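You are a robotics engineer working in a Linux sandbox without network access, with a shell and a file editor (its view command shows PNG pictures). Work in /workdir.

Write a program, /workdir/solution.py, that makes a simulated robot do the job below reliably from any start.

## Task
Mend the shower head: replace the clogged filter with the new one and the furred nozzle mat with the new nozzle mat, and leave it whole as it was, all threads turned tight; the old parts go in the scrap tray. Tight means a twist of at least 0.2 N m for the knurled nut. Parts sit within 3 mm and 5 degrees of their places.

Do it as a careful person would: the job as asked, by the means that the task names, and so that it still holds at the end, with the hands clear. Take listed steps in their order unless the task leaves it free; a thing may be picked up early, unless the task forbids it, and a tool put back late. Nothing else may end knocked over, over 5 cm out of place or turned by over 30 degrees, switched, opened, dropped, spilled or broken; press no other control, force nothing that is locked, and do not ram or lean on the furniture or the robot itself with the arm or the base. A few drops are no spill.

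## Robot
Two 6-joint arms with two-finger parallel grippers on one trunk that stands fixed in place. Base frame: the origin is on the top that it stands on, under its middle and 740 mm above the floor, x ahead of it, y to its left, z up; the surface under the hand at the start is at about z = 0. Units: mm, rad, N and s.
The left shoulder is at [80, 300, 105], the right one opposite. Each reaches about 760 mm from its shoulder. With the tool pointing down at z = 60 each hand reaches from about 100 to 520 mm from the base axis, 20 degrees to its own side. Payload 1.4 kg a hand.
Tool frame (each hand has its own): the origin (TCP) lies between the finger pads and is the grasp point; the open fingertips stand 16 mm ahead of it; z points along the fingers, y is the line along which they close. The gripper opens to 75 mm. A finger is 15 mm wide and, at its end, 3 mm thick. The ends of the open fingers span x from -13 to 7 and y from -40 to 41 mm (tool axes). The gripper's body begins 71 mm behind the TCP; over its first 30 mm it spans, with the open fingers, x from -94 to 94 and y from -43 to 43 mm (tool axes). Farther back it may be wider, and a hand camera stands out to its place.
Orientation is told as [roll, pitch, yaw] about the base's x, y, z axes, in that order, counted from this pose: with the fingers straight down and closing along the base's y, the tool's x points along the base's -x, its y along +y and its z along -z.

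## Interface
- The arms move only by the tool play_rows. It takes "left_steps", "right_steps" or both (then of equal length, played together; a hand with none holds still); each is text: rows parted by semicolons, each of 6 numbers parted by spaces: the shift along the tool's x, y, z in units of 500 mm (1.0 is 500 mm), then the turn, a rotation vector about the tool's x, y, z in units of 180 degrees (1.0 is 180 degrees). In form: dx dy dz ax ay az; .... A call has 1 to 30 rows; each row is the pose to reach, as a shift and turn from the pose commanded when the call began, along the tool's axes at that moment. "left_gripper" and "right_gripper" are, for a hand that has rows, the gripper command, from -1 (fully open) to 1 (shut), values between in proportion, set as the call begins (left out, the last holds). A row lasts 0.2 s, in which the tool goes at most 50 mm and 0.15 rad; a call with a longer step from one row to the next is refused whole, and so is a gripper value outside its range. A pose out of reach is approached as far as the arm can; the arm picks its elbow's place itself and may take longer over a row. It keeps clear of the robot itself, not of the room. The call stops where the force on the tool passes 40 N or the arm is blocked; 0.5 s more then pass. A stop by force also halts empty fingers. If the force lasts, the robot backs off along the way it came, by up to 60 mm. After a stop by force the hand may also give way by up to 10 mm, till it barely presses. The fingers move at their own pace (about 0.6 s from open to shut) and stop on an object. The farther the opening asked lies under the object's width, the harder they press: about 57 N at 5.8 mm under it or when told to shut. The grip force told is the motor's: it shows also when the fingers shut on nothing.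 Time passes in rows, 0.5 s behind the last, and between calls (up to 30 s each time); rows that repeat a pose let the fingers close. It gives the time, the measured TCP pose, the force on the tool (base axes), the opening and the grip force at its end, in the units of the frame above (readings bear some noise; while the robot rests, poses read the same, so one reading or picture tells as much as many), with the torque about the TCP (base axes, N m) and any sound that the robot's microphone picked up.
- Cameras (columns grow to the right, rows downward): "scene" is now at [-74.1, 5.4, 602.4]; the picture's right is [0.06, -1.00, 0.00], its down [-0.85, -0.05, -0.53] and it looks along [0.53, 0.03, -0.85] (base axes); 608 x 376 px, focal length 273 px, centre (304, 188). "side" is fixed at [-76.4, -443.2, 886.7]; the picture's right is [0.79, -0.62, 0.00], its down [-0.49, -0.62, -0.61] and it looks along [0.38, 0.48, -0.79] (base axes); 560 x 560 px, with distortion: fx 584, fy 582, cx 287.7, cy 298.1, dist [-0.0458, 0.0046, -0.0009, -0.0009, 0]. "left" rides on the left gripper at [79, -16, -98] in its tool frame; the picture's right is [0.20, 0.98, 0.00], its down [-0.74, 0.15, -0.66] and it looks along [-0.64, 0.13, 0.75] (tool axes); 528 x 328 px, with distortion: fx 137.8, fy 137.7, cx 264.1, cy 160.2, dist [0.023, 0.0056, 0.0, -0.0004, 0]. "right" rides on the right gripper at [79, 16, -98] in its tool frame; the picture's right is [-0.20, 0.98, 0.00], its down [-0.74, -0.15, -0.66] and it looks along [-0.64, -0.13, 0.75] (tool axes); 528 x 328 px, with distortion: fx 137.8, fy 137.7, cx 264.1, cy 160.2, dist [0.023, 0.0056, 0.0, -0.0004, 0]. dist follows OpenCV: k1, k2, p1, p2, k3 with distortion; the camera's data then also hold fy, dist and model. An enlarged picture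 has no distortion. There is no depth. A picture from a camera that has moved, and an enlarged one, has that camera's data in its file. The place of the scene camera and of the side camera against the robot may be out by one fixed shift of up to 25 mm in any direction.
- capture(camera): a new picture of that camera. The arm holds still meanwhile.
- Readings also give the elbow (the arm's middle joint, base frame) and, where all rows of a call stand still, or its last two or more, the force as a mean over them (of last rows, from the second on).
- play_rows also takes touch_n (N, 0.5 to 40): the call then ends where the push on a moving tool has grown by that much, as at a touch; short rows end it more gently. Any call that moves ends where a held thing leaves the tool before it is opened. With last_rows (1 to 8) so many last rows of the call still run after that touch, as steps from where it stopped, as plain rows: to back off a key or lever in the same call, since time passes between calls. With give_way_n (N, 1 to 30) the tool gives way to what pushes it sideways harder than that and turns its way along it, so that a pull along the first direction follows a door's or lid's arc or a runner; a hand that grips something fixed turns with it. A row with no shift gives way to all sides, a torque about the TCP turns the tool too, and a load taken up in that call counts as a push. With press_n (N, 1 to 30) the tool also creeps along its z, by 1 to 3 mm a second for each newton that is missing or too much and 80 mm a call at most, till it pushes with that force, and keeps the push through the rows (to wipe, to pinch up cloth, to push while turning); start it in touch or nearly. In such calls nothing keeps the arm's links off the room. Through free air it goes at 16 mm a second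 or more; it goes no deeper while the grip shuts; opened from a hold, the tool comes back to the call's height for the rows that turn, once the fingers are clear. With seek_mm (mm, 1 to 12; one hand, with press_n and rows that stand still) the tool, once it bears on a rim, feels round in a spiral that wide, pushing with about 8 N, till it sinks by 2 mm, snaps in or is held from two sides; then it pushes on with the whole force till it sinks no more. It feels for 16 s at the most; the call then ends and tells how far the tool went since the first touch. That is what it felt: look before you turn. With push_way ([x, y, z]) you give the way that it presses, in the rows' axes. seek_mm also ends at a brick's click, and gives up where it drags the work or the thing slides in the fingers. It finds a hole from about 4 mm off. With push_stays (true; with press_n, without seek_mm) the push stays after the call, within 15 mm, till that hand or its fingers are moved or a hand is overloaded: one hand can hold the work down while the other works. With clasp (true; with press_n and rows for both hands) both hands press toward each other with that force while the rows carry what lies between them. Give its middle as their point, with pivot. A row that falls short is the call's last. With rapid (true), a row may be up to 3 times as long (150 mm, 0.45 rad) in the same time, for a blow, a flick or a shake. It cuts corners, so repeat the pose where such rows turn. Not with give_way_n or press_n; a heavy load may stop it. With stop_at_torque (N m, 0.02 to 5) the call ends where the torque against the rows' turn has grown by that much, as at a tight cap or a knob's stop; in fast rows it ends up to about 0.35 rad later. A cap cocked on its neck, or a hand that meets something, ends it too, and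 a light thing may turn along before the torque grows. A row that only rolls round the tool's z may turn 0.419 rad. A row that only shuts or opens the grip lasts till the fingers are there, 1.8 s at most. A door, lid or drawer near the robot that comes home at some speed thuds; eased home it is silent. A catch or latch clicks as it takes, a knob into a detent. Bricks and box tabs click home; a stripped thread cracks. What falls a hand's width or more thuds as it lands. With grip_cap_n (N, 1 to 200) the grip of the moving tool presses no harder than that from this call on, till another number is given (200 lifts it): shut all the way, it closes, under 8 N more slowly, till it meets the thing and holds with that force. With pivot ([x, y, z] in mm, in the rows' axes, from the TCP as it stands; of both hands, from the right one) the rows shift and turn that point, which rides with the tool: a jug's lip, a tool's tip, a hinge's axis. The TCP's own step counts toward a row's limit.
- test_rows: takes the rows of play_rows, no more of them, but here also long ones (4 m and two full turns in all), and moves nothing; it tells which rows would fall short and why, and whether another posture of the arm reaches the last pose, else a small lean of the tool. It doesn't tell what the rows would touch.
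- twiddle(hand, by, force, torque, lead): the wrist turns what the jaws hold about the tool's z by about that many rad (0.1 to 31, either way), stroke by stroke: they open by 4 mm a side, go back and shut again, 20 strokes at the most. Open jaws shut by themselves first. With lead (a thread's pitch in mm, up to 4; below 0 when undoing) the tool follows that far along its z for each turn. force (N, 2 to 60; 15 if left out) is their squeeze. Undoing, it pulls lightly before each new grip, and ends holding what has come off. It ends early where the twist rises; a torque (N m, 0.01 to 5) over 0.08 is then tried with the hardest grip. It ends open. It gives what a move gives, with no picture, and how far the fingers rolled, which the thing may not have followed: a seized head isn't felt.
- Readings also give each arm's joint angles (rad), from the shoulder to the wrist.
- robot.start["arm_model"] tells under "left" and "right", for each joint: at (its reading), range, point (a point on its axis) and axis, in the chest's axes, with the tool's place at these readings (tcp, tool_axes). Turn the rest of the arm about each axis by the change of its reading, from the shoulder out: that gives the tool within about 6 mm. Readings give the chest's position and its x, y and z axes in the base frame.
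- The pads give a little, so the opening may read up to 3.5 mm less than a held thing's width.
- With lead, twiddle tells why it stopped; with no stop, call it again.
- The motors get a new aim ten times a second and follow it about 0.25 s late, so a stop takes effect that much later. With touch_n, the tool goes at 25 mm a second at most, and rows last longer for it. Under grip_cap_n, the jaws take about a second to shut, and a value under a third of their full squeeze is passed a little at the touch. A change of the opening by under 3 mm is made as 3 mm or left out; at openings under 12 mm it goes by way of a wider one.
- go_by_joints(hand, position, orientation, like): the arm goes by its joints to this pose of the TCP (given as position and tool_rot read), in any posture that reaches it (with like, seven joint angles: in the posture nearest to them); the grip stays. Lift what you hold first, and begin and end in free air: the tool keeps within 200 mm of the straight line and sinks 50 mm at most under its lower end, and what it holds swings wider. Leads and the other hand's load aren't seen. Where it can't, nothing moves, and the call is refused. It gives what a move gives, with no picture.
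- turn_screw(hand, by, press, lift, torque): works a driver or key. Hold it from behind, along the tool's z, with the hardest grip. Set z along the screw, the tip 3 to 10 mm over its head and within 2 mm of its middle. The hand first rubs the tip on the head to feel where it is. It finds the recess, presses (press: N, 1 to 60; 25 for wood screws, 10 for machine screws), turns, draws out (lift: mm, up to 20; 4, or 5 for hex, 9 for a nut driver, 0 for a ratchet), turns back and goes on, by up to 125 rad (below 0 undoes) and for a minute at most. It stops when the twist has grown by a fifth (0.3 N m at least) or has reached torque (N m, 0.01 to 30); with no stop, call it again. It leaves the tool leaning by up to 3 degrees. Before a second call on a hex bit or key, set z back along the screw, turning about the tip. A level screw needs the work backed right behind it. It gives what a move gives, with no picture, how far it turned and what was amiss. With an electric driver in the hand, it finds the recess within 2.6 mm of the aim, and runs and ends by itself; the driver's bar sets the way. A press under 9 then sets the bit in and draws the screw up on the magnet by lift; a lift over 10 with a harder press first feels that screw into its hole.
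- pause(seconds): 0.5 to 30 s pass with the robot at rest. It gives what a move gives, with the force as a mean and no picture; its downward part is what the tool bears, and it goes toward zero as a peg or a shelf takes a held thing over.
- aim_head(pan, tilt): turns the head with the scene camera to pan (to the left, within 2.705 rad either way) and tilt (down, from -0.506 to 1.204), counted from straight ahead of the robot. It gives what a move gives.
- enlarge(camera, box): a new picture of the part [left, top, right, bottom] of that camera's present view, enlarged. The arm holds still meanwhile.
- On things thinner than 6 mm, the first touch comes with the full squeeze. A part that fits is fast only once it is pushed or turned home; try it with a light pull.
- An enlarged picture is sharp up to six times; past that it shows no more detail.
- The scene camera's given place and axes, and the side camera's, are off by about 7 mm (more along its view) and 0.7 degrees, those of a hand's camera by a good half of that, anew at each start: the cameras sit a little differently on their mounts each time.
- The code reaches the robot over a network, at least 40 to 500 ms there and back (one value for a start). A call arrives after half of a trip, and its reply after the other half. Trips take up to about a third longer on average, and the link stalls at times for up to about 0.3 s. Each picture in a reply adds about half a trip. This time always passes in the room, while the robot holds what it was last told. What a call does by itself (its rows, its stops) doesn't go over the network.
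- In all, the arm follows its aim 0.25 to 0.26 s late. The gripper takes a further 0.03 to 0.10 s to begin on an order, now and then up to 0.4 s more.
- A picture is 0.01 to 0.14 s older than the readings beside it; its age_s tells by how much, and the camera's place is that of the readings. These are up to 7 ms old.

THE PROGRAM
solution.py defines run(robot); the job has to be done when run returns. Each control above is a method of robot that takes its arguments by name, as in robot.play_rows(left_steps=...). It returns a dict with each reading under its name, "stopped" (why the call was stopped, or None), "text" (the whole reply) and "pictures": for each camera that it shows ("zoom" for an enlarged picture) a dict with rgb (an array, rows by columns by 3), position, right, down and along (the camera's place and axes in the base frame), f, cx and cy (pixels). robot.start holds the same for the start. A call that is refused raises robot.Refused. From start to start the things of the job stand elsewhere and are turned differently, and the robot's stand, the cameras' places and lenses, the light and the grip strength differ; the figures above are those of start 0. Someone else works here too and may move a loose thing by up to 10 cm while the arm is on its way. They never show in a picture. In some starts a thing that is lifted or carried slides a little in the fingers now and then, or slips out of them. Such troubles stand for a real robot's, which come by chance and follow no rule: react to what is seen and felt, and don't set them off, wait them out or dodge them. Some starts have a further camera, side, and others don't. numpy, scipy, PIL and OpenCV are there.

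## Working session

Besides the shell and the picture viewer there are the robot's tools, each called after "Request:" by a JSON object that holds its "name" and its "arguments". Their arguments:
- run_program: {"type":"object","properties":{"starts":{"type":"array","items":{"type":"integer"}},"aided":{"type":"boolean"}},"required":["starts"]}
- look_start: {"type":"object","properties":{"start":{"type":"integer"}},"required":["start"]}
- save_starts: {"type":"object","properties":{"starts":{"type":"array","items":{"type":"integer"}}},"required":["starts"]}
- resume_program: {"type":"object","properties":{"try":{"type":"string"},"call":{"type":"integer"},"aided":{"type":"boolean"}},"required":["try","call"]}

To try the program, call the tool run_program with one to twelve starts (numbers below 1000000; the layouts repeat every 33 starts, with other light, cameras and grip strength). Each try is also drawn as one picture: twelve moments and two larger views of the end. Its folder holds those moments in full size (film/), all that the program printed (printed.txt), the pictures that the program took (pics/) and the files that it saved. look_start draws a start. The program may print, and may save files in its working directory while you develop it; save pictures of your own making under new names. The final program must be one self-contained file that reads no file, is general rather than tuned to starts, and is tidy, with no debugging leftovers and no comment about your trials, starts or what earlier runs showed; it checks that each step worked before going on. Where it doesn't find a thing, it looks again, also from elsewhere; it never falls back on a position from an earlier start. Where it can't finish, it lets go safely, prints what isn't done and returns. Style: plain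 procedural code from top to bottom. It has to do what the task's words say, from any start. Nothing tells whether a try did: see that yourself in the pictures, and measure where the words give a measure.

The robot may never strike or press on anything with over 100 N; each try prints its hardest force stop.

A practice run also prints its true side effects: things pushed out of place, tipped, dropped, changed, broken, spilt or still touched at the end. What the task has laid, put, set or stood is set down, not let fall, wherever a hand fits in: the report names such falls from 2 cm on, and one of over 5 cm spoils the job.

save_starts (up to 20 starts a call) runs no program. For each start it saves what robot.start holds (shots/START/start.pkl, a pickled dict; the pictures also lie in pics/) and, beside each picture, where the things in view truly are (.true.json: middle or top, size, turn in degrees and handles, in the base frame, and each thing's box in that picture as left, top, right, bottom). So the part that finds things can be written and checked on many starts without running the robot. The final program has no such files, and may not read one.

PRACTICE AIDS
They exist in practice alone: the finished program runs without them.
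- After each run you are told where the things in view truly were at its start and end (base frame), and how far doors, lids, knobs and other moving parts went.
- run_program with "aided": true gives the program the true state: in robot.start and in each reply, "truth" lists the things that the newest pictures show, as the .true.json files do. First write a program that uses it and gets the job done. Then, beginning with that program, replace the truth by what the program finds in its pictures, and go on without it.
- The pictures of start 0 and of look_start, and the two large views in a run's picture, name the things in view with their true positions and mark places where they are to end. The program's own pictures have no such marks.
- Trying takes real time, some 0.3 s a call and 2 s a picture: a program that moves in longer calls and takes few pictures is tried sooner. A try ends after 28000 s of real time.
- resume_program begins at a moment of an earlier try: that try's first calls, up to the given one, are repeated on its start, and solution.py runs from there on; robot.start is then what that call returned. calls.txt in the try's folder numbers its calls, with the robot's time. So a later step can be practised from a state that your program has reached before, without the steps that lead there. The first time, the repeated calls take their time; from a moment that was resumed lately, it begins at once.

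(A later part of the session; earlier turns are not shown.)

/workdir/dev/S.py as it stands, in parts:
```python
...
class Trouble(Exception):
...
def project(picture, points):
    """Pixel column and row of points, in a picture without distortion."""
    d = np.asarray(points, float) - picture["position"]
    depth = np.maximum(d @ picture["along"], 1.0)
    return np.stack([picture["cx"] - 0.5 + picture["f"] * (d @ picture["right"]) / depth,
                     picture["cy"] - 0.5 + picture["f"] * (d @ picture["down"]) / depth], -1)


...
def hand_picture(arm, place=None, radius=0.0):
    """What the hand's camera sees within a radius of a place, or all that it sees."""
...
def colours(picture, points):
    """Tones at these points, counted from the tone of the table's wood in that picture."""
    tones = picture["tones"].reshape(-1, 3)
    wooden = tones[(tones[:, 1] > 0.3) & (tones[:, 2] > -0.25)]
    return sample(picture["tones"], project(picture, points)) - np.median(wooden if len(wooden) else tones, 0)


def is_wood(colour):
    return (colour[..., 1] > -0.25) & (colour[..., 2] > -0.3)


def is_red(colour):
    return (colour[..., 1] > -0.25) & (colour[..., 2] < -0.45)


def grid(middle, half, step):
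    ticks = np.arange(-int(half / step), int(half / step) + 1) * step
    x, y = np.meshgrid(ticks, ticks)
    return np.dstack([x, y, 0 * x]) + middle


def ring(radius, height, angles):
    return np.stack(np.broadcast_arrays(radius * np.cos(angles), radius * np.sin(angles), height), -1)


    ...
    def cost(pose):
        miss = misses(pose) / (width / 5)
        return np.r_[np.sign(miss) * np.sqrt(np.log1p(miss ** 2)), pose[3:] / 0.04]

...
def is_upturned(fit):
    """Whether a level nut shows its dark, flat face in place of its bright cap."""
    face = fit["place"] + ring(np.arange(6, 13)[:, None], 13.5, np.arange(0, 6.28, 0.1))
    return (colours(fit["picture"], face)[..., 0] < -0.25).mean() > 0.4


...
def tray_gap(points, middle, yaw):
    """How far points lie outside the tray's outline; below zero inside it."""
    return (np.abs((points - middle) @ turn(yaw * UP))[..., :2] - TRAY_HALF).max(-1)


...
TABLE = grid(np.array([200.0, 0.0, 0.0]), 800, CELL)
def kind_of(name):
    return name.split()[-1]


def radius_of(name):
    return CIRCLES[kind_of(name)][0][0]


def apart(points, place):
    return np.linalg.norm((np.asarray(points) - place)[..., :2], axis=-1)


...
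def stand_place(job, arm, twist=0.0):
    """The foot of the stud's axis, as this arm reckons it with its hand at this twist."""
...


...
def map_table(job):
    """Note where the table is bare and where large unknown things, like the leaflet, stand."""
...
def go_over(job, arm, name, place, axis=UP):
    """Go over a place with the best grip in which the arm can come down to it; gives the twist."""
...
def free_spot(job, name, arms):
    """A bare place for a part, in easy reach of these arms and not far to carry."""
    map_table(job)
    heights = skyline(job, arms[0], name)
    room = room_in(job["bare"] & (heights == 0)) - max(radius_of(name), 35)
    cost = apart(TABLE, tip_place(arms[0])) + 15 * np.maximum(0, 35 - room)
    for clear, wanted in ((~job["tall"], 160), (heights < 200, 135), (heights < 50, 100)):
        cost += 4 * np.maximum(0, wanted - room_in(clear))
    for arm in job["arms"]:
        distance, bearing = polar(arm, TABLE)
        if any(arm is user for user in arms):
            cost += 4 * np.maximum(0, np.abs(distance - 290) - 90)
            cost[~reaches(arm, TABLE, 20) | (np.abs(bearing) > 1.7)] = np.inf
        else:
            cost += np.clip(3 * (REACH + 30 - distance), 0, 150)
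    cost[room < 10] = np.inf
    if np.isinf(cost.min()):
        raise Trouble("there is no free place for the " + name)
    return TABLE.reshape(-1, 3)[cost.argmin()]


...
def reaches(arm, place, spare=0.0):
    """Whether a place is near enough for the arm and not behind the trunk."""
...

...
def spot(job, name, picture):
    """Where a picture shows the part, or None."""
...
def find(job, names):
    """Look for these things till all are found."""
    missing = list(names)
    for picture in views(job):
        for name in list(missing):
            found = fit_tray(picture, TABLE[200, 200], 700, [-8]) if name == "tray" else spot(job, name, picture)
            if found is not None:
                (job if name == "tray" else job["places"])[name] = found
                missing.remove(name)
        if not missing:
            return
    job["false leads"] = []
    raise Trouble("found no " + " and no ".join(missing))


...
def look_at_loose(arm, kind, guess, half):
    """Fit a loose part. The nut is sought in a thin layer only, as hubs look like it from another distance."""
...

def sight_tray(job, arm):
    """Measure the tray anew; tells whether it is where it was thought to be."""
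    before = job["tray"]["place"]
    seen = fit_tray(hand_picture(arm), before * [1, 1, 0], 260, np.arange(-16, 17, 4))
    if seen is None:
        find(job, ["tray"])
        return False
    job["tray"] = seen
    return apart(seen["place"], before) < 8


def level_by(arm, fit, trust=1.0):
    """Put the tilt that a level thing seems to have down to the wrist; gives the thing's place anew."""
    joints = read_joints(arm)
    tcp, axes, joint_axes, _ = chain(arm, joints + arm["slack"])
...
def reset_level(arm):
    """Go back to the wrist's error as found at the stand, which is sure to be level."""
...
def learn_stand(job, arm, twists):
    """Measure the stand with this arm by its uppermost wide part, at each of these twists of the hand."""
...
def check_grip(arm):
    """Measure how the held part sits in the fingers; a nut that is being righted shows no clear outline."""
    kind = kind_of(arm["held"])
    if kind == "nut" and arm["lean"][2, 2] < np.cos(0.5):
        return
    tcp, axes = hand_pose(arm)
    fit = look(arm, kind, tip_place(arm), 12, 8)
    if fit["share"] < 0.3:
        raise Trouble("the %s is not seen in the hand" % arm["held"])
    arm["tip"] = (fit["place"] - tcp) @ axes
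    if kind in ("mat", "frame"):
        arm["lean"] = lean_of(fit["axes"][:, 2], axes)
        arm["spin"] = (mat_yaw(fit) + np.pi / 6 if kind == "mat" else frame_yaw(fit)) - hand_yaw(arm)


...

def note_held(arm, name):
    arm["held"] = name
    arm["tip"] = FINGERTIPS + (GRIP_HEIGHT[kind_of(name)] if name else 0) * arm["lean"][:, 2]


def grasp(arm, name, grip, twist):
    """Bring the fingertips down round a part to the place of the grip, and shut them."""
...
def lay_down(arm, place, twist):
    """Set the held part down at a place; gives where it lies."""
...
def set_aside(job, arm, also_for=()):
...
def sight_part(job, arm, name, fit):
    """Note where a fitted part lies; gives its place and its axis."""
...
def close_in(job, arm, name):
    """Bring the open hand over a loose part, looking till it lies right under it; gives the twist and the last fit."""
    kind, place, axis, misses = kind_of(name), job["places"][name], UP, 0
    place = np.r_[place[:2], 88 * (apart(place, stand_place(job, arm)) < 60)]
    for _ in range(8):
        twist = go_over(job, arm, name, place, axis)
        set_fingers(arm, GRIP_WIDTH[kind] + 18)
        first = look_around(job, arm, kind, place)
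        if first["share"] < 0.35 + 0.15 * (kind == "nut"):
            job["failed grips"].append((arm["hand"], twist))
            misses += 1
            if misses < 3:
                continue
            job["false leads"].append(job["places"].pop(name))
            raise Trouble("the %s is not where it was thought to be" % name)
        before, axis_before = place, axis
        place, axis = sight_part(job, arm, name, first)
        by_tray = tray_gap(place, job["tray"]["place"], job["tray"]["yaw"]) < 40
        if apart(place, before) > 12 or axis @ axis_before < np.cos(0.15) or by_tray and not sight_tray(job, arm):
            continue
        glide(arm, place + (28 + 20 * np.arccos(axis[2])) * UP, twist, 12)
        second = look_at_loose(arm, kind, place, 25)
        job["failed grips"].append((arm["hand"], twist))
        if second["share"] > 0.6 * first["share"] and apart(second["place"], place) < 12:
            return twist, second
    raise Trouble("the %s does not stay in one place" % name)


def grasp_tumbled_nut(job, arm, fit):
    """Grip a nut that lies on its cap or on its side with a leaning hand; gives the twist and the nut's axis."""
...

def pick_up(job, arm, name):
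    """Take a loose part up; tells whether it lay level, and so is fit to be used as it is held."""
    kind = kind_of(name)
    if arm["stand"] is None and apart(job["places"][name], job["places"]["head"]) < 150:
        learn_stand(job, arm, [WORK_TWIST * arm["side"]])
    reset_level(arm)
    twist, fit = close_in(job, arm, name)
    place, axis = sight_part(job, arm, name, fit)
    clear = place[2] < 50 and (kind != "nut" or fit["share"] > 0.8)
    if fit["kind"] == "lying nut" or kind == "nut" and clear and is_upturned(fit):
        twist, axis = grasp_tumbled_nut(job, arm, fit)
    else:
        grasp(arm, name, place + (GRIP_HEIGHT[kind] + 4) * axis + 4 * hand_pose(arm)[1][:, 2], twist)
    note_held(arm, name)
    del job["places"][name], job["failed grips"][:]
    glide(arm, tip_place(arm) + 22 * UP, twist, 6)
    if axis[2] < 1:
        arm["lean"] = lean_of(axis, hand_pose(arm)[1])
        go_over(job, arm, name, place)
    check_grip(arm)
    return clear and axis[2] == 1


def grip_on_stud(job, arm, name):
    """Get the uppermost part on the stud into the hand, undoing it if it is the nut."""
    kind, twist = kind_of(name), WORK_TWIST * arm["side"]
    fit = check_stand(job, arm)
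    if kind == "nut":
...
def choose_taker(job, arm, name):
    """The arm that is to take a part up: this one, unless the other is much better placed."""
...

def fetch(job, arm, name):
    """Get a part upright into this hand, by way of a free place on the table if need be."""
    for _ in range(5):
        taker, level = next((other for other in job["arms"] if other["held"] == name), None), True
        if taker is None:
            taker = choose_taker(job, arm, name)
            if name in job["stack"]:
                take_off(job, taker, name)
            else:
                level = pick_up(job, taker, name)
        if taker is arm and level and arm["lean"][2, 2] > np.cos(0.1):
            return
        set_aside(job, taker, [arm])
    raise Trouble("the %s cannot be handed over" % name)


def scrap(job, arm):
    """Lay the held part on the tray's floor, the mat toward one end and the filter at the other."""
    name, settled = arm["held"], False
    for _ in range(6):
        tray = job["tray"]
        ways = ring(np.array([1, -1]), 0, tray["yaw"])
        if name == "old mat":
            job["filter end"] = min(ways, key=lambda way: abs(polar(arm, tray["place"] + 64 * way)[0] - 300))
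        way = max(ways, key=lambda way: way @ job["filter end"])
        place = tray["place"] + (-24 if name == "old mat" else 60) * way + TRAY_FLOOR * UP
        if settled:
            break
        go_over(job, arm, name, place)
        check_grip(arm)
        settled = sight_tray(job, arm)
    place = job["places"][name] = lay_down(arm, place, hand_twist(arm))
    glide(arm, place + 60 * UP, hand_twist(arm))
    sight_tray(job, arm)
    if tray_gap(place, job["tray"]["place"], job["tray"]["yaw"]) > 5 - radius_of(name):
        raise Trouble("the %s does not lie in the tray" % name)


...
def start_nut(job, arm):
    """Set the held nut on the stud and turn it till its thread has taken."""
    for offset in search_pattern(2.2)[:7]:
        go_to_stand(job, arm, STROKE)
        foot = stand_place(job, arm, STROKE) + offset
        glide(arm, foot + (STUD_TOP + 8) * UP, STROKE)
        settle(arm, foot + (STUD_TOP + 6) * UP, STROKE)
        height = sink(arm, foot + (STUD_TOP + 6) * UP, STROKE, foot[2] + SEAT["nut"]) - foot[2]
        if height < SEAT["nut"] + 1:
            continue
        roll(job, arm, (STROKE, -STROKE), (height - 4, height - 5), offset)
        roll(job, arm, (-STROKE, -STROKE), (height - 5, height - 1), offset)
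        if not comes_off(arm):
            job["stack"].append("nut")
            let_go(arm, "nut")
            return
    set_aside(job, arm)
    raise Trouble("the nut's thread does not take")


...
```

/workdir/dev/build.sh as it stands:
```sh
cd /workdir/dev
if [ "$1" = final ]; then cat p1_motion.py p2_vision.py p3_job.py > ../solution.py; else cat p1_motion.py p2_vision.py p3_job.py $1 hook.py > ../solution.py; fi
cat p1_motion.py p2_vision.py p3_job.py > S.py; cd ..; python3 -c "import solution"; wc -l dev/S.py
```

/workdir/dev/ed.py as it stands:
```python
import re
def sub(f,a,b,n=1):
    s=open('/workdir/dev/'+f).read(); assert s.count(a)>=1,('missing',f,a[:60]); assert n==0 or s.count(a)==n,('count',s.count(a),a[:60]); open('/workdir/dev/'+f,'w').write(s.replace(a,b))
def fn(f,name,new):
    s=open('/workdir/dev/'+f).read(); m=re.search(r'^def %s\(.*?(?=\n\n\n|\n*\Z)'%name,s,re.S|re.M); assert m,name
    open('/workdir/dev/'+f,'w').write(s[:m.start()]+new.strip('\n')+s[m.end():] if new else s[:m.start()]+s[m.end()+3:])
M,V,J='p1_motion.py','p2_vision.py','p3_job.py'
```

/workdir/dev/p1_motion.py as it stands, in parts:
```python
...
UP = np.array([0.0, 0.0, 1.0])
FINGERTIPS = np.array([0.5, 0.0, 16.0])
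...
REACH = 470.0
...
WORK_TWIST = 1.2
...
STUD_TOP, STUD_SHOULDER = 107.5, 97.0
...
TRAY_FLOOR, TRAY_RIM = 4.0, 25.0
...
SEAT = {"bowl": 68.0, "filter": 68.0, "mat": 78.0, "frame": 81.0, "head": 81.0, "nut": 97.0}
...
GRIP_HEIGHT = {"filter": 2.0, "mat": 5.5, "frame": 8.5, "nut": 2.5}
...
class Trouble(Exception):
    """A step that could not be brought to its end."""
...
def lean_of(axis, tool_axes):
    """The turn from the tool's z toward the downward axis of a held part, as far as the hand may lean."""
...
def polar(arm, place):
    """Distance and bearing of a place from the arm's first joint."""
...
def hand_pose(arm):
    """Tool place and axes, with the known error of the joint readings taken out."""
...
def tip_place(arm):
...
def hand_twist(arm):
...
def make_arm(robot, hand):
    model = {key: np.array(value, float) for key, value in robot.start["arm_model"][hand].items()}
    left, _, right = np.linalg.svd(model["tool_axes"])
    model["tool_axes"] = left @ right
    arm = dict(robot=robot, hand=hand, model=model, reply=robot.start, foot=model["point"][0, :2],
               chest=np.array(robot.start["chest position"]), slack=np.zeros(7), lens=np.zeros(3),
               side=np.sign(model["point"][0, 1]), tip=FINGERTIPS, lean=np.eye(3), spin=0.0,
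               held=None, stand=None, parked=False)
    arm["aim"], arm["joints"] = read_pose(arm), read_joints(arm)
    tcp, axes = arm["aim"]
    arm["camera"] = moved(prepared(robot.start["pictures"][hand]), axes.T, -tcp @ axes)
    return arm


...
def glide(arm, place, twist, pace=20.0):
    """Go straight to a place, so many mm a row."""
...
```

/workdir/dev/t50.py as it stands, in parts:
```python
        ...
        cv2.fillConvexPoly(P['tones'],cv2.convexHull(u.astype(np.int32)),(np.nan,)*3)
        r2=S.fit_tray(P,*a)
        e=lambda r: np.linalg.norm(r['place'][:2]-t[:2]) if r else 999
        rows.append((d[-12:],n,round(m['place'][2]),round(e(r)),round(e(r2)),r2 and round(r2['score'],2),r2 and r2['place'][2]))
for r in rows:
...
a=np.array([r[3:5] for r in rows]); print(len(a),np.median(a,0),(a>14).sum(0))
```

View /workdir/pics/m.png

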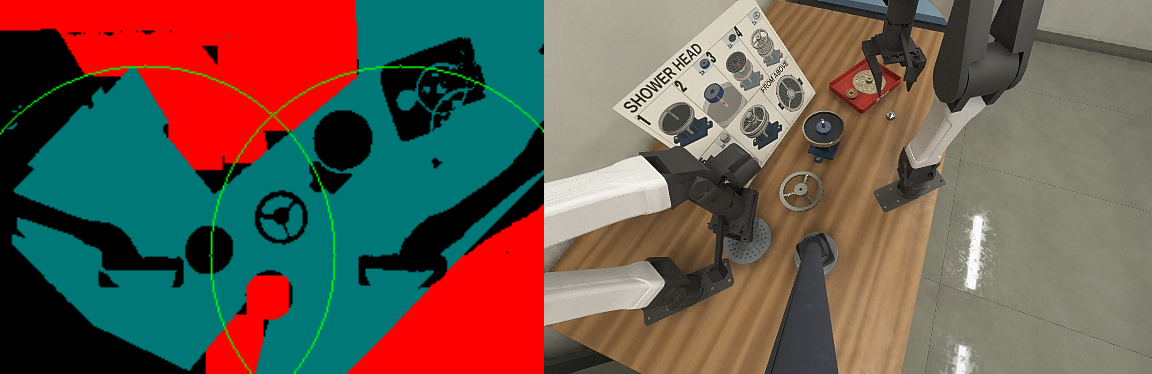

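```bash
cd /workdir/dev && cat > e11.py <<'EOF'
from ed import *
# 1 tumbled nut
sub(M,"held=None, stand=None, parked=False)","held=None, level=True, stand=None, parked=False)")
fn(J,'note_held','''
def note_held(arm, name, level=True):
    arm["held"], arm["level"] = name, level
    arm["tip"] = FINGERTIPS + (GRIP_HEIGHT[kind_of(name)] if name else 0) * arm["lean"][:, 2]
''')
sub(J,'''    if kind == "nut" and arm["lean"][2, 2] < np.cos(0.5):''','''    if kind == "nut" and not arm["level"]:''')
sub(J,'''    arm["tip"] = (fit["place"] - tcp) @ axes
''','''    tip = (fit["place"] - tcp) @ axes
    if tip[2] > FINGERTIPS[2] - 2:
        arm["tip"] = tip
''')
sub(J,'''        glide(arm, place + (28 + 20 * np.arccos(axis[2])) * UP, twist, 12)
        second = look_at_loose(arm, kind, place, 25)
        job["failed grips"].append((arm["hand"], twist))
''','''        job["failed grips"].append((arm["hand"], twist))
        if first["kind"] == "lying nut":
            return twist, first
        glide(arm, place + (28 + 20 * np.arccos(axis[2])) * UP, twist, 12)
        second = look_at_loose(arm, kind, place, 25)
''')
fn(J,'pick_up','''
def pick_up(job, arm, name):
    """Take a loose part up, and note whether it lay level, and so is fit to be used as it is held."""
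    kind = kind_of(name)
    if arm["stand"] is None and apart(job["places"][name], job["places"]["head"]) < 150:
        learn_stand(job, arm, [WORK_TWIST * arm["side"]])
    reset_level(arm)
    twist, fit = close_in(job, arm, name)
    place, axis = sight_part(job, arm, name, fit)
    clear = place[2] < 50 and (kind != "nut" or fit["share"] > 0.8)
    if kind == "nut" and place[2] > 50:
        place[2] = max(place[2], stand_place(job, arm)[2] + SEAT["frame"] + 6)
    if fit["kind"] == "lying nut" or kind == "nut" and clear and is_upturned(fit):
        twist, axis = grasp_tumbled_nut(job, arm, fit)
    else:
        grasp(arm, name, place + (GRIP_HEIGHT[kind] + 4) * axis + 4 * hand_pose(arm)[1][:, 2], twist)
    note_held(arm, name, clear and axis[2] == 1)
    job["bare"] |= apart(TABLE, job["places"].pop(name)) < radius_of(name) + 25
    failed, job["failed grips"] = job["failed grips"], []
    glide(arm, tip_place(arm) + 22 * UP, twist, 6)
    if axis[2] < 1:
        arm["lean"] = lean_of(axis, hand_pose(arm)[1])
        go_over(job, arm, name, place)
    elif not clear:
        job["failed grips"] = failed
    check_grip(arm)
''')
fn(J,'fetch','''
def fetch(job, arm, name):
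    """Get a part upright into this hand, by way of a free place on the table if need be."""
    for _ in range(5):
        taker = next((other for other in job["arms"] if other["held"] == name), None)
        if taker is None:
            taker = choose_taker(job, arm, name)
            (take_off if name in job["stack"] else pick_up)(job, taker, name)
        if taker is arm and arm["level"] and arm["lean"][2, 2] > np.cos(0.1):
            return
        set_aside(job, taker, [arm])
    raise Trouble("the %s cannot be handed over" % name)
''')
sub(J,'''        if height < SEAT["nut"] + 1:
            continue
''','''        if height < SEAT["nut"] + 1:
            continue
        if height > STUD_TOP + 4:
            break
''')
# 2 handover place
sub(J,'''            cost[~reaches(arm, TABLE, 20) | (np.abs(bearing) > 1.7)] = np.inf
        else:
            cost += np.clip(3 * (REACH + 30 - distance), 0, 150)
    cost[room < 10] = np.inf
''','''            cost[~reaches(arm, TABLE, 12) | (np.abs(bearing) > 1.7)] = np.inf
        else:
            cost += np.clip(3 * (REACH + 30 - distance), 0, 450 if both_needed else 150)
    cost[room < 5] = np.inf
''')
sub(J,'''    """A bare place for a part, in easy reach of these arms and not far to carry."""
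    map_table(job)
''','''    """A bare place for a part, in easy reach of these arms, not far to carry and not needed for handing over."""
    map_table(job)
    both_needed = not reaches(arms[0], np.array([job["tray"]["place"], *job["places"].values()]), 40).all()
''')
# 3 tray
fn(V,'fit_tray','''
def fit_tray(picture, guess, half, rises, yaws):
    """The red rectangle nearest to a guess: the middle of its foot and the way of its long side, or None."""
    best, near = None, grid(0, 140, 4.0)
    for rise in rises:
        points = grid(guess + rise * UP, half, 4.0)
        colour = colours(picture, points + (TRAY_RIM - 2) * UP)
        red = is_red(colour)
        if red.sum() < 250:
            continue
        doubt = 0.1 * np.linalg.norm((points - guess) * [1, 1, 3], axis=-1) / half
        for yaw in yaws:
            gap = tray_gap(near, 0, yaw)
            inside = np.clip(0.5 - gap / 6, 0, 1)
            score = fftconvolve(red, inside, "same") - fftconvolve(is_wood(colour), inside * (gap > -12), "same")
            score = score / red.sum() - doubt
            if score.max() > (best["score"] if best else 0.55):
                best = dict(score=score.max(), place=points.reshape(-1, 3)[score.argmax()], yaw=yaw)
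    return best
''')
sub(J,'''found = fit_tray(picture, TABLE[200, 200], 700, [-8]) if name == "tray" else spot(job, name, picture)''',
'''if name == "tray":
                found = fit_tray(picture, TABLE[200, 200], 700, [-8], np.arange(0, np.pi, 0.05))
            else:
                found = spot(job, name, picture)''')
fn(J,'sight_tray','''
def sight_tray(job, arm):
    """Measure the tray anew, past what the hand holds; tells whether it is where it was thought to be."""
    before, picture = job["tray"], hand_picture(arm)
    if arm["held"]:
        outline = project(picture, tip_place(arm) + ring(radius_of(arm["held"]) + 5, 5, np.arange(0, 6.2, 0.2)))
        cv2.fillConvexPoly(picture["tones"], outline.astype(np.int32), (np.nan,) * 3)
    seen = fit_tray(picture, before["place"] * [1, 1, 0], 260, np.arange(-16, 17, 4), before["yaw"] + np.linspace(-0.6, 0.6, 25))
    if seen is None:
        find(job, ["tray"])
        return False
    job["tray"] = seen
    return apart(seen["place"], before["place"]) < 9
''')
sub(J,'''    name, settled = arm["held"], False
    for _ in range(6):''','''    name, settled = arm["held"], False
    go_over(job, arm, name, job["tray"]["place"] + 75 * UP)
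    sight_tray(job, arm)
    for _ in range(6):''')
EOF
python3 e11.py && sh build.sh && python3 - <<'EOF'
import re
s=open('/workdir/dev/t50.py').read()
s=s.replace("r2=S.fit_tray(P,*a)","r2=S.fit_tray(P,*a,np.radians(t[3])+np.linspace(-.6,.6,25))\n        mt=[np.array(eval(x[2])) for x in re.finditer(r'(\\d+) +TRUTH furred nozzle mat (\\[.*\\])',open(d+'/dbg.txt').read()) if int(x[1])<=n][-1]; t=t.astype(float); t[:2]+=(m['place']-mt[:3])[:2]")
s=s.replace("round(e(r)),round(e(r2))","round(e(dict(place=a[0]))),round(e(r2))")
open('/workdir/dev/t50.py','w').write(s)
EOF
cd /workdir/dev; python3 t50.py | sed 's/np.float64//g'
```

```text
1493 dev/S.py
('s/033_start2', 211, 141, 41, 6, (0.91), (4.0))
('s/033_start2', 219, 141, 41, 6, (0.92), (0.0))
('/033_start20', 207, 124, 17, 5, (0.96), (0.0))
('/033_start27', 200, 103, 25, 3, (0.89), (8.0))
('/033_start27', 208, 134, 57, 3, (0.85), (8.0))
('/033_start27', 212, 108, 22, 4, (0.84), (4.0))
('/033_start27', 216, 190, 121, 999, None, None)
('/033_start28', 210, 165, 61, 4, (0.9), (-8.0))
('/033_start28', 218, 166, 62, 3, (0.9), (4.0))
('/033_start28', 226, 166, 62, 3, (0.91), (4.0))
('s/033_start3', 206, 129, 103, 999, None, None)
('s/033_start3', 210, 112, 22, 5, (0.94), (0.0))
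('s/033_start3', 214, 128, 103, 999, None, None)
('s/033_start3', 218, 112, 22, 5, (0.95), (0.0))
('s/033_start3', 222, 129, 103, 999, None, None)
('s/033_start3', 229, 111, 22, 5, (0.95), (0.0))
('s/033_start3', 233, 128, 104, 999, None, None)
('s/033_start3', 237, 111, 22, 5, (0.94), (0.0))
('s/033_start3', 241, 128, 103, 999, None, None)
('s/033_start3', 245, 113, 17, 4, (0.95), (0.0))
('s/033_start3', 249, 128, 108, 999, None, None)
('s/033_start3', 257, 111, 22, 5, (0.95), (0.0))
('s/033_start3', 261, 129, 103, 999, None, None)
('s/033_start3', 269, 127, 120, 999, None, None)
('s/033_start4', 205, 45, 23, 3, (0.95), (0.0))
('s/033_start6', 198, 45, 16, 2, (0.89), (0.0))
('/033_start60', 215, 107, 26, 4, (0.9), (8.0))
('/033_start61', 201, 179, 73, 2, (0.91), (4.0))
('/033_start61', 205, 205, 110, 999, None, None)
('/033_start61', 211, 111, 16, 1, (0.97), (4.0))
53 [17.  4.] [30 10]
```

```bash
cd /workdir/dev && cat > e12.py <<'EOF'
from ed import *
fn(J,'scrap','''
def scrap_place(job, arm):
    """Where the held part is to lie: the mat toward one end of the tray and the filter at the other."""
    tray, is_mat = job["tray"], arm["held"] == "old mat"
    ways = ring(np.array([1, -1]), 0, tray["yaw"])
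    if is_mat:
        job["filter end"] = min(ways, key=lambda way: abs(polar(arm, tray["place"] + 60 * way)[0] - 300))
    way = max(ways, key=lambda way: way @ job["filter end"])
    return tray["place"] + (-24 if is_mat else 60) * way + TRAY_FLOOR * UP


def scrap(job, arm):
    """Lay the held part on the tray's floor, having seen the tray from high up and from close by."""
    name = arm["held"]
    for _ in range(3):
        go_over(job, arm, name, job["tray"]["place"] + 75 * UP)
        if sight_tray(job, arm):
            break
    for _ in range(4):
        go_over(job, arm, name, scrap_place(job, arm))
        check_grip(arm)
        if sight_tray(job, arm):
            break
    else:
        raise Trouble("the tray is not seen under the hand")
    place = job["places"][name] = lay_down(arm, scrap_place(job, arm), hand_twist(arm))
    glide(arm, place + 60 * UP, hand_twist(arm))
    sight_tray(job, arm)
    if tray_gap(place, job["tray"]["place"], job["tray"]["yaw"]) > 5 - radius_of(name):
        raise Trouble("the %s does not lie in the tray" % name)
''')
EOF
python3 e12.py && sh build.sh
```

```text
1500 dev/S.py
```

Request:
{"name": "run_program", "arguments": {"starts": [4,61,28,3,60,71,73,74,75,76,77,78], "aided": true}}

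```text
start 4: the program ran to its end; ended at 1107 s after 505 calls; force stops 0; side effects: none; picture: runs/034_start4/film.png
truly, at the start (base frame, mm): new filter middle [151.0, 172.0, 5.0], turned 106.0 degrees; new nozzle mat middle [290.0, 336.0, 8.0], turned 125.0 degrees; face frame middle [278.0, 64.0, 89.0], turned -94.0 degrees; knurled nut middle [278.0, 64.0, 105.0], turned -94.0 degrees; furred nozzle mat middle [278.0, 64.0, 85.0], turned -94.0 degrees; scrap tray top [242.0, -193.0, 4.0], turned -104.0 degrees; scrap tray middle [242.0, -193.0, 13.0], turned -104.0 degrees; shower head leaflet middle [598.0, 94.0, 133.0], turned -100.0 degrees
truly, at the end (base frame, mm): new filter middle [277.0, 64.0, 73.0], turned 122.0 degrees; new nozzle mat middle [277.0, 64.0, 85.0], turned 86.0 degrees; face frame middle [278.0, 64.0, 89.0], turned -94.0 degrees; knurled nut middle [278.0, 64.0, 105.0], turned -42.0 degrees; clogged filter middle [254.0, -139.0, 9.0], turned 4.0 degrees; furred nozzle mat middle [236.0, -214.0, 12.0], turned -119.0 degrees; scrap tray top [242.0, -193.0, 4.0], turned -104.0 degrees; scrap tray middle [242.0, -193.0, 13.0], turned -104.0 degrees; shower head leaflet middle [598.0, 94.0, 133.0], turned -100.0 degrees
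The shower head is mended.

start 61: the program ran to its end; ended at 1085 s after 534 calls; force stops 0; side effects: none; picture: runs/034_start61/film.png
truly, at the start (base frame, mm): new filter middle [223.0, -303.0, 5.0], turned -41.0 degrees; new nozzle mat middle [108.0, 139.0, 8.0], turned -36.0 degrees; face frame middle [297.0, -150.0, 89.0], turned -45.0 degrees; knurled nut middle [297.0, -150.0, 105.0], turned -45.0 degrees; furred nozzle mat middle [297.0, -150.0, 85.0], turned -45.0 degrees; scrap tray top [456.0, -365.0, 4.0], turned -71.0 degrees; scrap tray middle [456.0, -365.0, 13.0], turned -71.0 degrees; shower head leaflet middle [444.0, 25.0, 133.0], turned -51.0 degrees
truly, at the end (base frame, mm): new filter middle [297.0, -150.0, 73.0], turned -10.0 degrees; new nozzle mat middle [298.0, -150.0, 85.0], turned -165.0 degrees; face frame middle [298.0, -149.0, 89.0], turned -45.0 degrees; knurled nut middle [297.0, -150.0, 105.0], turned 150.0 degrees; clogged filter middle [438.0, -307.0, 9.0], turned -79.0 degrees; furred nozzle mat middle [466.0, -389.0, 12.0], turned -89.0 degrees; scrap tray top [456.0, -365.0, 4.0], turned -71.0 degrees; scrap tray middle [456.0, -365.0, 13.0], turned -71.0 degrees; shower head leaflet middle [444.0, 25.0, 133.0], turned -51.0 degrees
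The shower head is mended.

start 28: the program ran to its end; ended at 1109 s after 550 calls; force stops 0; side effects: none; picture: runs/034_start28/film.png
truly, at the start (base frame, mm): new filter middle [223.0, -303.0, 5.0], turned -41.0 degrees; new nozzle mat middle [108.0, 139.0, 8.0], turned -36.0 degrees; face frame middle [297.0, -150.0, 89.0], turned -45.0 degrees; knurled nut middle [297.0, -150.0, 105.0], turned -45.0 degrees; furred nozzle mat middle [297.0, -150.0, 85.0], turned -45.0 degrees; scrap tray top [456.0, -365.0, 4.0], turned -71.0 degrees; scrap tray middle [456.0, -365.0, 13.0], turned -71.0 degrees; shower head leaflet middle [444.0, 25.0, 133.0], turned -51.0 degrees
truly, at the end (base frame, mm): new filter middle [298.0, -150.0, 73.0], turned -12.0 degrees; new nozzle mat middle [298.0, -149.0, 85.0], turned -165.0 degrees; face frame middle [298.0, -150.0, 89.0], turned -45.0 degrees; knurled nut middle [297.0, -150.0, 105.0], turned -37.0 degrees; clogged filter middle [441.0, -303.0, 9.0], turned -78.0 degrees; furred nozzle mat middle [465.0, -386.0, 12.0], turned -89.0 degrees; scrap tray top [456.0, -365.0, 4.0], turned -71.0 degrees; scrap tray middle [456.0, -365.0, 13.0], turned -71.0 degrees; shower head leaflet middle [444.0, 25.0, 133.0], turned -51.0 degrees
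The shower head is mended.

start 3: the program ran to its end; ended at 1002 s after 480 calls; force stops 0; side effects: none; picture: runs/034_start3/film.png
truly, at the start (base frame, mm): new filter middle [135.0, -82.0, 5.0], turned 80.0 degrees; new nozzle mat middle [223.0, 136.0, 8.0], turned -60.0 degrees; face frame middle [251.0, -65.0, 89.0], turned -93.0 degrees; knurled nut middle [251.0, -65.0, 105.0], turned -93.0 degrees; furred nozzle mat middle [251.0, -65.0, 85.0], turned -93.0 degrees; scrap tray top [252.0, -285.0, 4.0], turned -85.0 degrees; scrap tray middle [252.0, -285.0, 13.0], turned -85.0 degrees; shower head leaflet middle [553.0, -57.0, 133.0], turned -105.0 degrees
truly, at the end (base frame, mm): new filter middle [251.0, -65.0, 73.0], turned -90.0 degrees; new nozzle mat middle [251.0, -65.0, 85.0], turned -92.0 degrees; face frame middle [251.0, -65.0, 89.0], turned -93.0 degrees; knurled nut middle [251.0, -65.0, 105.0], turned 91.0 degrees; clogged filter middle [258.0, -347.0, 9.0], turned 11.0 degrees; furred nozzle mat middle [249.0, -263.0, 12.0], turned -131.0 degrees; scrap tray top [252.0, -285.0, 4.0], turned -85.0 degrees; scrap tray middle [252.0, -285.0, 13.0], turned -85.0 degrees; shower head leaflet middle [553.0, -57.0, 133.0], turned -105.0 degrees
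The shower head is mended.

start 60: the program ran to its end; ended at 1062 s after 524 calls; force stops 0; side effects: none; picture: runs/034_start60/film.png
truly, at the start (base frame, mm): new filter middle [188.0, 34.0, 5.0], turned -96.0 degrees; new nozzle mat middle [262.0, 196.0, 8.0], turned -83.0 degrees; face frame middle [291.0, 54.0, 89.0], turned -84.0 degrees; knurled nut middle [291.0, 54.0, 105.0], turned -84.0 degrees; furred nozzle mat middle [291.0, 54.0, 85.0], turned -84.0 degrees; scrap tray top [256.0, -129.0, 4.0], turned -45.0 degrees; scrap tray middle [256.0, -129.0, 13.0], turned -45.0 degrees; shower head leaflet middle [520.0, 46.0, 133.0], turned -81.0 degrees
truly, at the end (base frame, mm): new filter middle [291.0, 55.0, 73.0], turned -88.0 degrees; new nozzle mat middle [292.0, 55.0, 85.0], turned -84.0 degrees; face frame middle [292.0, 55.0, 89.0], turned -85.0 degrees; knurled nut middle [291.0, 54.0, 105.0], turned -34.0 degrees; clogged filter middle [213.0, -89.0, 11.0], turned -130.0 degrees; furred nozzle mat middle [267.0, -144.0, 12.0], turned -106.0 degrees; scrap tray top [256.0, -129.0, 4.0], turned -45.0 degrees; scrap tray middle [256.0, -129.0, 13.0], turned -45.0 degrees; shower head leaflet middle [520.0, 46.0, 133.0], turned -81.0 degrees
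The shower head is mended.

start 71: the program ran to its end; ended at 1728 s after 578 calls; force stops 0; side effects: none; picture: runs/034_start71/film.png
truly, at the start (base frame, mm): new filter middle [228.0, 147.0, 5.0], turned -35.0 degrees; new nozzle mat middle [144.0, 12.0, 8.0], turned -29.0 degrees; face frame middle [278.0, -110.0, 89.0], turned -95.0 degrees; knurled nut middle [278.0, -110.0, 105.0], turned -95.0 degrees; furred nozzle mat middle [278.0, -110.0, 85.0], turned -95.0 degrees; scrap tray top [345.0, -370.0, 4.0], turned -70.0 degrees; scrap tray middle [345.0, -370.0, 13.0], turned -70.0 degrees; shower head leaflet middle [620.0, -165.0, 133.0], turned -92.0 degrees
truly, at the end (base frame, mm): new filter middle [228.0, 147.0, 5.0], turned -35.0 degrees; new nozzle mat middle [144.0, 12.0, 8.0], turned -29.0 degrees; face frame middle [42.0, -505.0, 11.0], turned 134.0 degrees; knurled nut middle [228.0, -238.0, 8.0], turned -157.0 degrees; clogged filter middle [278.0, -111.0, 73.0], turned -94.0 degrees; furred nozzle mat middle [42.0, -504.0, 8.0], turned 134.0 degrees; scrap tray top [345.0, -370.0, 4.0], turned -70.0 degrees; scrap tray middle [345.0, -370.0, 13.0], turned -70.0 degrees; shower head leaflet middle [620.0, -165.0, 133.0], turned -92.0 degrees
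Not done: scrapping the furred mat, scrapping the clogged filter, fitting the new filter, fitting the new mat, refitting the frame, tightening the nut, because the fingers did not get the old mat.

start 73: the program ran to its end; ended at 1073 s after 546 calls; force stops 0; side effects: none; picture: runs/034_start73/film.png
truly, at the start (base frame, mm): new filter middle [118.0, -54.0, 5.0], turned -20.0 degrees; new nozzle mat middle [120.0, 123.0, 8.0], turned 139.0 degrees; face frame middle [256.0, -42.0, 89.0], turned -89.0 degrees; knurled nut middle [256.0, -42.0, 105.0], turned -89.0 degrees; furred nozzle mat middle [256.0, -42.0, 85.0], turned -89.0 degrees; scrap tray top [326.0, -253.0, 4.0], turned -86.0 degrees; scrap tray middle [326.0, -253.0, 13.0], turned -86.0 degrees; shower head leaflet middle [596.0, -25.0, 133.0], turned -91.0 degrees
truly, at the end (base frame, mm): new filter middle [256.0, -42.0, 73.0], turned -30.0 degrees; new nozzle mat middle [255.0, -41.0, 86.0], turned 31.0 degrees; face frame middle [256.0, -41.0, 89.0], turned -89.0 degrees; knurled nut middle [256.0, -42.0, 105.0], turned 79.0 degrees; clogged filter middle [321.0, -193.0, 9.0], turned -155.0 degrees; furred nozzle mat middle [323.0, -278.0, 12.0], turned -130.0 degrees; scrap tray top [326.0, -253.0, 4.0], turned -86.0 degrees; scrap tray middle [326.0, -253.0, 13.0], turned -86.0 degrees; shower head leaflet middle [596.0, -25.0, 133.0], turned -91.0 degrees
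The shower head is mended.

start 74: the program ran to its end; ended at 1226 s after 602 calls; force stops 0; side effects: none; picture: runs/034_start74/film.png
truly, at the start (base frame, mm): new filter middle [118.0, -111.0, 5.0], turned 17.0 degrees; new nozzle mat middle [304.0, -139.0, 8.0], turned 125.0 degrees; face frame middle [186.0, 10.0, 89.0], turned 94.0 degrees; knurled nut middle [186.0, 10.0, 105.0], turned 94.0 degrees; furred nozzle mat middle [186.0, 10.0, 85.0], turned 94.0 degrees; scrap tray top [307.0, 192.0, 4.0], turned 119.0 degrees; scrap tray middle [307.0, 192.0, 13.0], turned 119.0 degrees
truly, at the end (base frame, mm): new filter middle [186.0, 10.0, 73.0], turned -29.0 degrees; new nozzle mat middle [186.0, 10.0, 85.0], turned 153.0 degrees; face frame middle [186.0, 10.0, 89.0], turned 95.0 degrees; knurled nut middle [186.0, 10.0, 105.0], turned -139.0 degrees; clogged filter middle [334.0, 140.0, 9.0], turned 25.0 degrees; furred nozzle mat middle [292.0, 215.0, 12.0], turned 136.0 degrees; scrap tray top [307.0, 192.0, 4.0], turned 119.0 degrees; scrap tray middle [307.0, 192.0, 13.0], turned 119.0 degrees
The shower head is mended.

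start 75: the program ran to its end; ended at 1126 s after 496 calls; force stops 0; side effects: none; picture: runs/034_start75/film.png
truly, at the start (base frame, mm): new filter middle [353.0, 89.0, 5.0], turned 23.0 degrees; new nozzle mat middle [376.0, 342.0, 8.0], turned -73.0 degrees; face frame middle [258.0, 36.0, 89.0], turned -85.0 degrees; knurled nut middle [258.0, 36.0, 105.0], turned -85.0 degrees; furred nozzle mat middle [258.0, 36.0, 85.0], turned -85.0 degrees; scrap tray top [299.0, -191.0, 4.0], turned -104.0 degrees; scrap tray middle [299.0, -191.0, 13.0], turned -104.0 degrees; shower head leaflet middle [618.0, 34.0, 133.0], turned -85.0 degrees
truly, at the end (base frame, mm): new filter middle [258.0, 35.0, 73.0], turned -28.0 degrees; new nozzle mat middle [258.0, 35.0, 86.0], turned -88.0 degrees; face frame middle [258.0, 36.0, 89.0], turned -88.0 degrees; knurled nut middle [258.0, 36.0, 105.0], turned -24.0 degrees; clogged filter middle [314.0, -132.0, 9.0], turned -149.0 degrees; furred nozzle mat middle [291.0, -219.0, 12.0], turned -122.0 degrees; scrap tray top [299.0, -191.0, 4.0], turned -104.0 degrees; scrap tray middle [299.0, -191.0, 13.0], turned -104.0 degrees
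The shower head is mended.

start 76: the program ran to its end; ended at 1227 s after 553 calls; force stops 0; side effects: none; picture: runs/034_start76/film.png
truly, at the start (base frame, mm): new filter middle [100.0, -22.0, 5.0], turned 53.0 degrees; new nozzle mat middle [159.0, 171.0, 8.0], turned 5.0 degrees; face frame middle [272.0, -69.0, 89.0], turned -86.0 degrees; knurled nut middle [272.0, -69.0, 105.0], turned -86.0 degrees; furred nozzle mat middle [272.0, -69.0, 85.0], turned -86.0 degrees; scrap tray top [271.0, -295.0, 4.0], turned -106.0 degrees; scrap tray middle [271.0, -295.0, 13.0], turned -106.0 degrees; shower head leaflet middle [542.0, -32.0, 133.0], turned -101.0 degrees
truly, at the end (base frame, mm): new filter middle [272.0, -69.0, 73.0], turned 0.0 degrees; new nozzle mat middle [272.0, -69.0, 85.0], turned -87.0 degrees; face frame middle [272.0, -69.0, 89.0], turned -87.0 degrees; knurled nut middle [272.0, -69.0, 105.0], turned 105.0 degrees; clogged filter middle [288.0, -229.0, 9.0], turned -156.0 degrees; furred nozzle mat middle [263.0, -317.0, 12.0], turned -137.0 degrees; scrap tray top [271.0, -295.0, 4.0], turned -106.0 degrees; scrap tray middle [271.0, -295.0, 13.0], turned -106.0 degrees; shower head leaflet middle [542.0, -32.0, 133.0], turned -101.0 degrees
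The shower head is mended.

start 77: the program ran to its end; ended at 994 s after 490 calls; force stops 0; side effects: none; picture: runs/034_start77/film.png
truly, at the start (base frame, mm): new filter middle [210.0, -159.0, 5.0], turned -133.0 degrees; new nozzle mat middle [187.0, -6.0, 8.0], turned -41.0 degrees; face frame middle [356.0, -222.0, 89.0], turned -47.0 degrees; knurled nut middle [356.0, -222.0, 105.0], turned -47.0 degrees; furred nozzle mat middle [356.0, -222.0, 85.0], turned -47.0 degrees; scrap tray top [496.0, -408.0, 4.0], turned -69.0 degrees; scrap tray middle [496.0, -408.0, 13.0], turned -69.0 degrees; shower head leaflet middle [612.0, -133.0, 133.0], turned -35.0 degrees
truly, at the end (base frame, mm): new filter middle [356.0, -222.0, 73.0], turned 129.0 degrees; new nozzle mat middle [356.0, -221.0, 85.0], turned -108.0 degrees; face frame middle [357.0, -221.0, 89.0], turned -48.0 degrees; knurled nut middle [356.0, -222.0, 105.0], turned 16.0 degrees; clogged filter middle [476.0, -350.0, 9.0], turned -76.0 degrees; furred nozzle mat middle [502.0, -433.0, 12.0], turned -111.0 degrees; scrap tray top [496.0, -408.0, 4.0], turned -69.0 degrees; scrap tray middle [496.0, -408.0, 13.0], turned -69.0 degrees; shower head leaflet middle [612.0, -133.0, 133.0], turned -35.0 degrees
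The shower head is mended.

start 78: the program ran to its end; ended at 974 s after 504 calls; force stops 0; side effects: none; picture: runs/034_start78/film.png
truly, at the start (base frame, mm): new filter middle [137.0, -117.0, 5.0], turned 83.0 degrees; new nozzle mat middle [224.0, -27.0, 8.0], turned -149.0 degrees; face frame middle [348.0, -181.0, 89.0], turned -43.0 degrees; knurled nut middle [348.0, -181.0, 105.0], turned -43.0 degrees; furred nozzle mat middle [348.0, -181.0, 85.0], turned -43.0 degrees; scrap tray top [474.0, -342.0, 4.0], turned -4.0 degrees; scrap tray middle [474.0, -342.0, 13.0], turned -4.0 degrees; shower head leaflet middle [520.0, 127.0, 133.0], turned -53.0 degrees
truly, at the end (base frame, mm): new filter middle [348.0, -181.0, 73.0], turned -26.0 degrees; new nozzle mat middle [348.0, -180.0, 85.0], turned -164.0 degrees; face frame middle [348.0, -180.0, 89.0], turned -44.0 degrees; knurled nut middle [348.0, -181.0, 105.0], turned 1.0 degrees; clogged filter middle [413.0, -337.0, 9.0], turned -3.0 degrees; furred nozzle mat middle [496.0, -345.0, 12.0], turned -109.0 degrees; scrap tray top [474.0, -342.0, 4.0], turned -4.0 degrees; scrap tray middle [474.0, -342.0, 13.0], turned -4.0 degrees; shower head leaflet middle [520.0, 127.0, 133.0], turned -53.0 degrees
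The shower head is mended.
```

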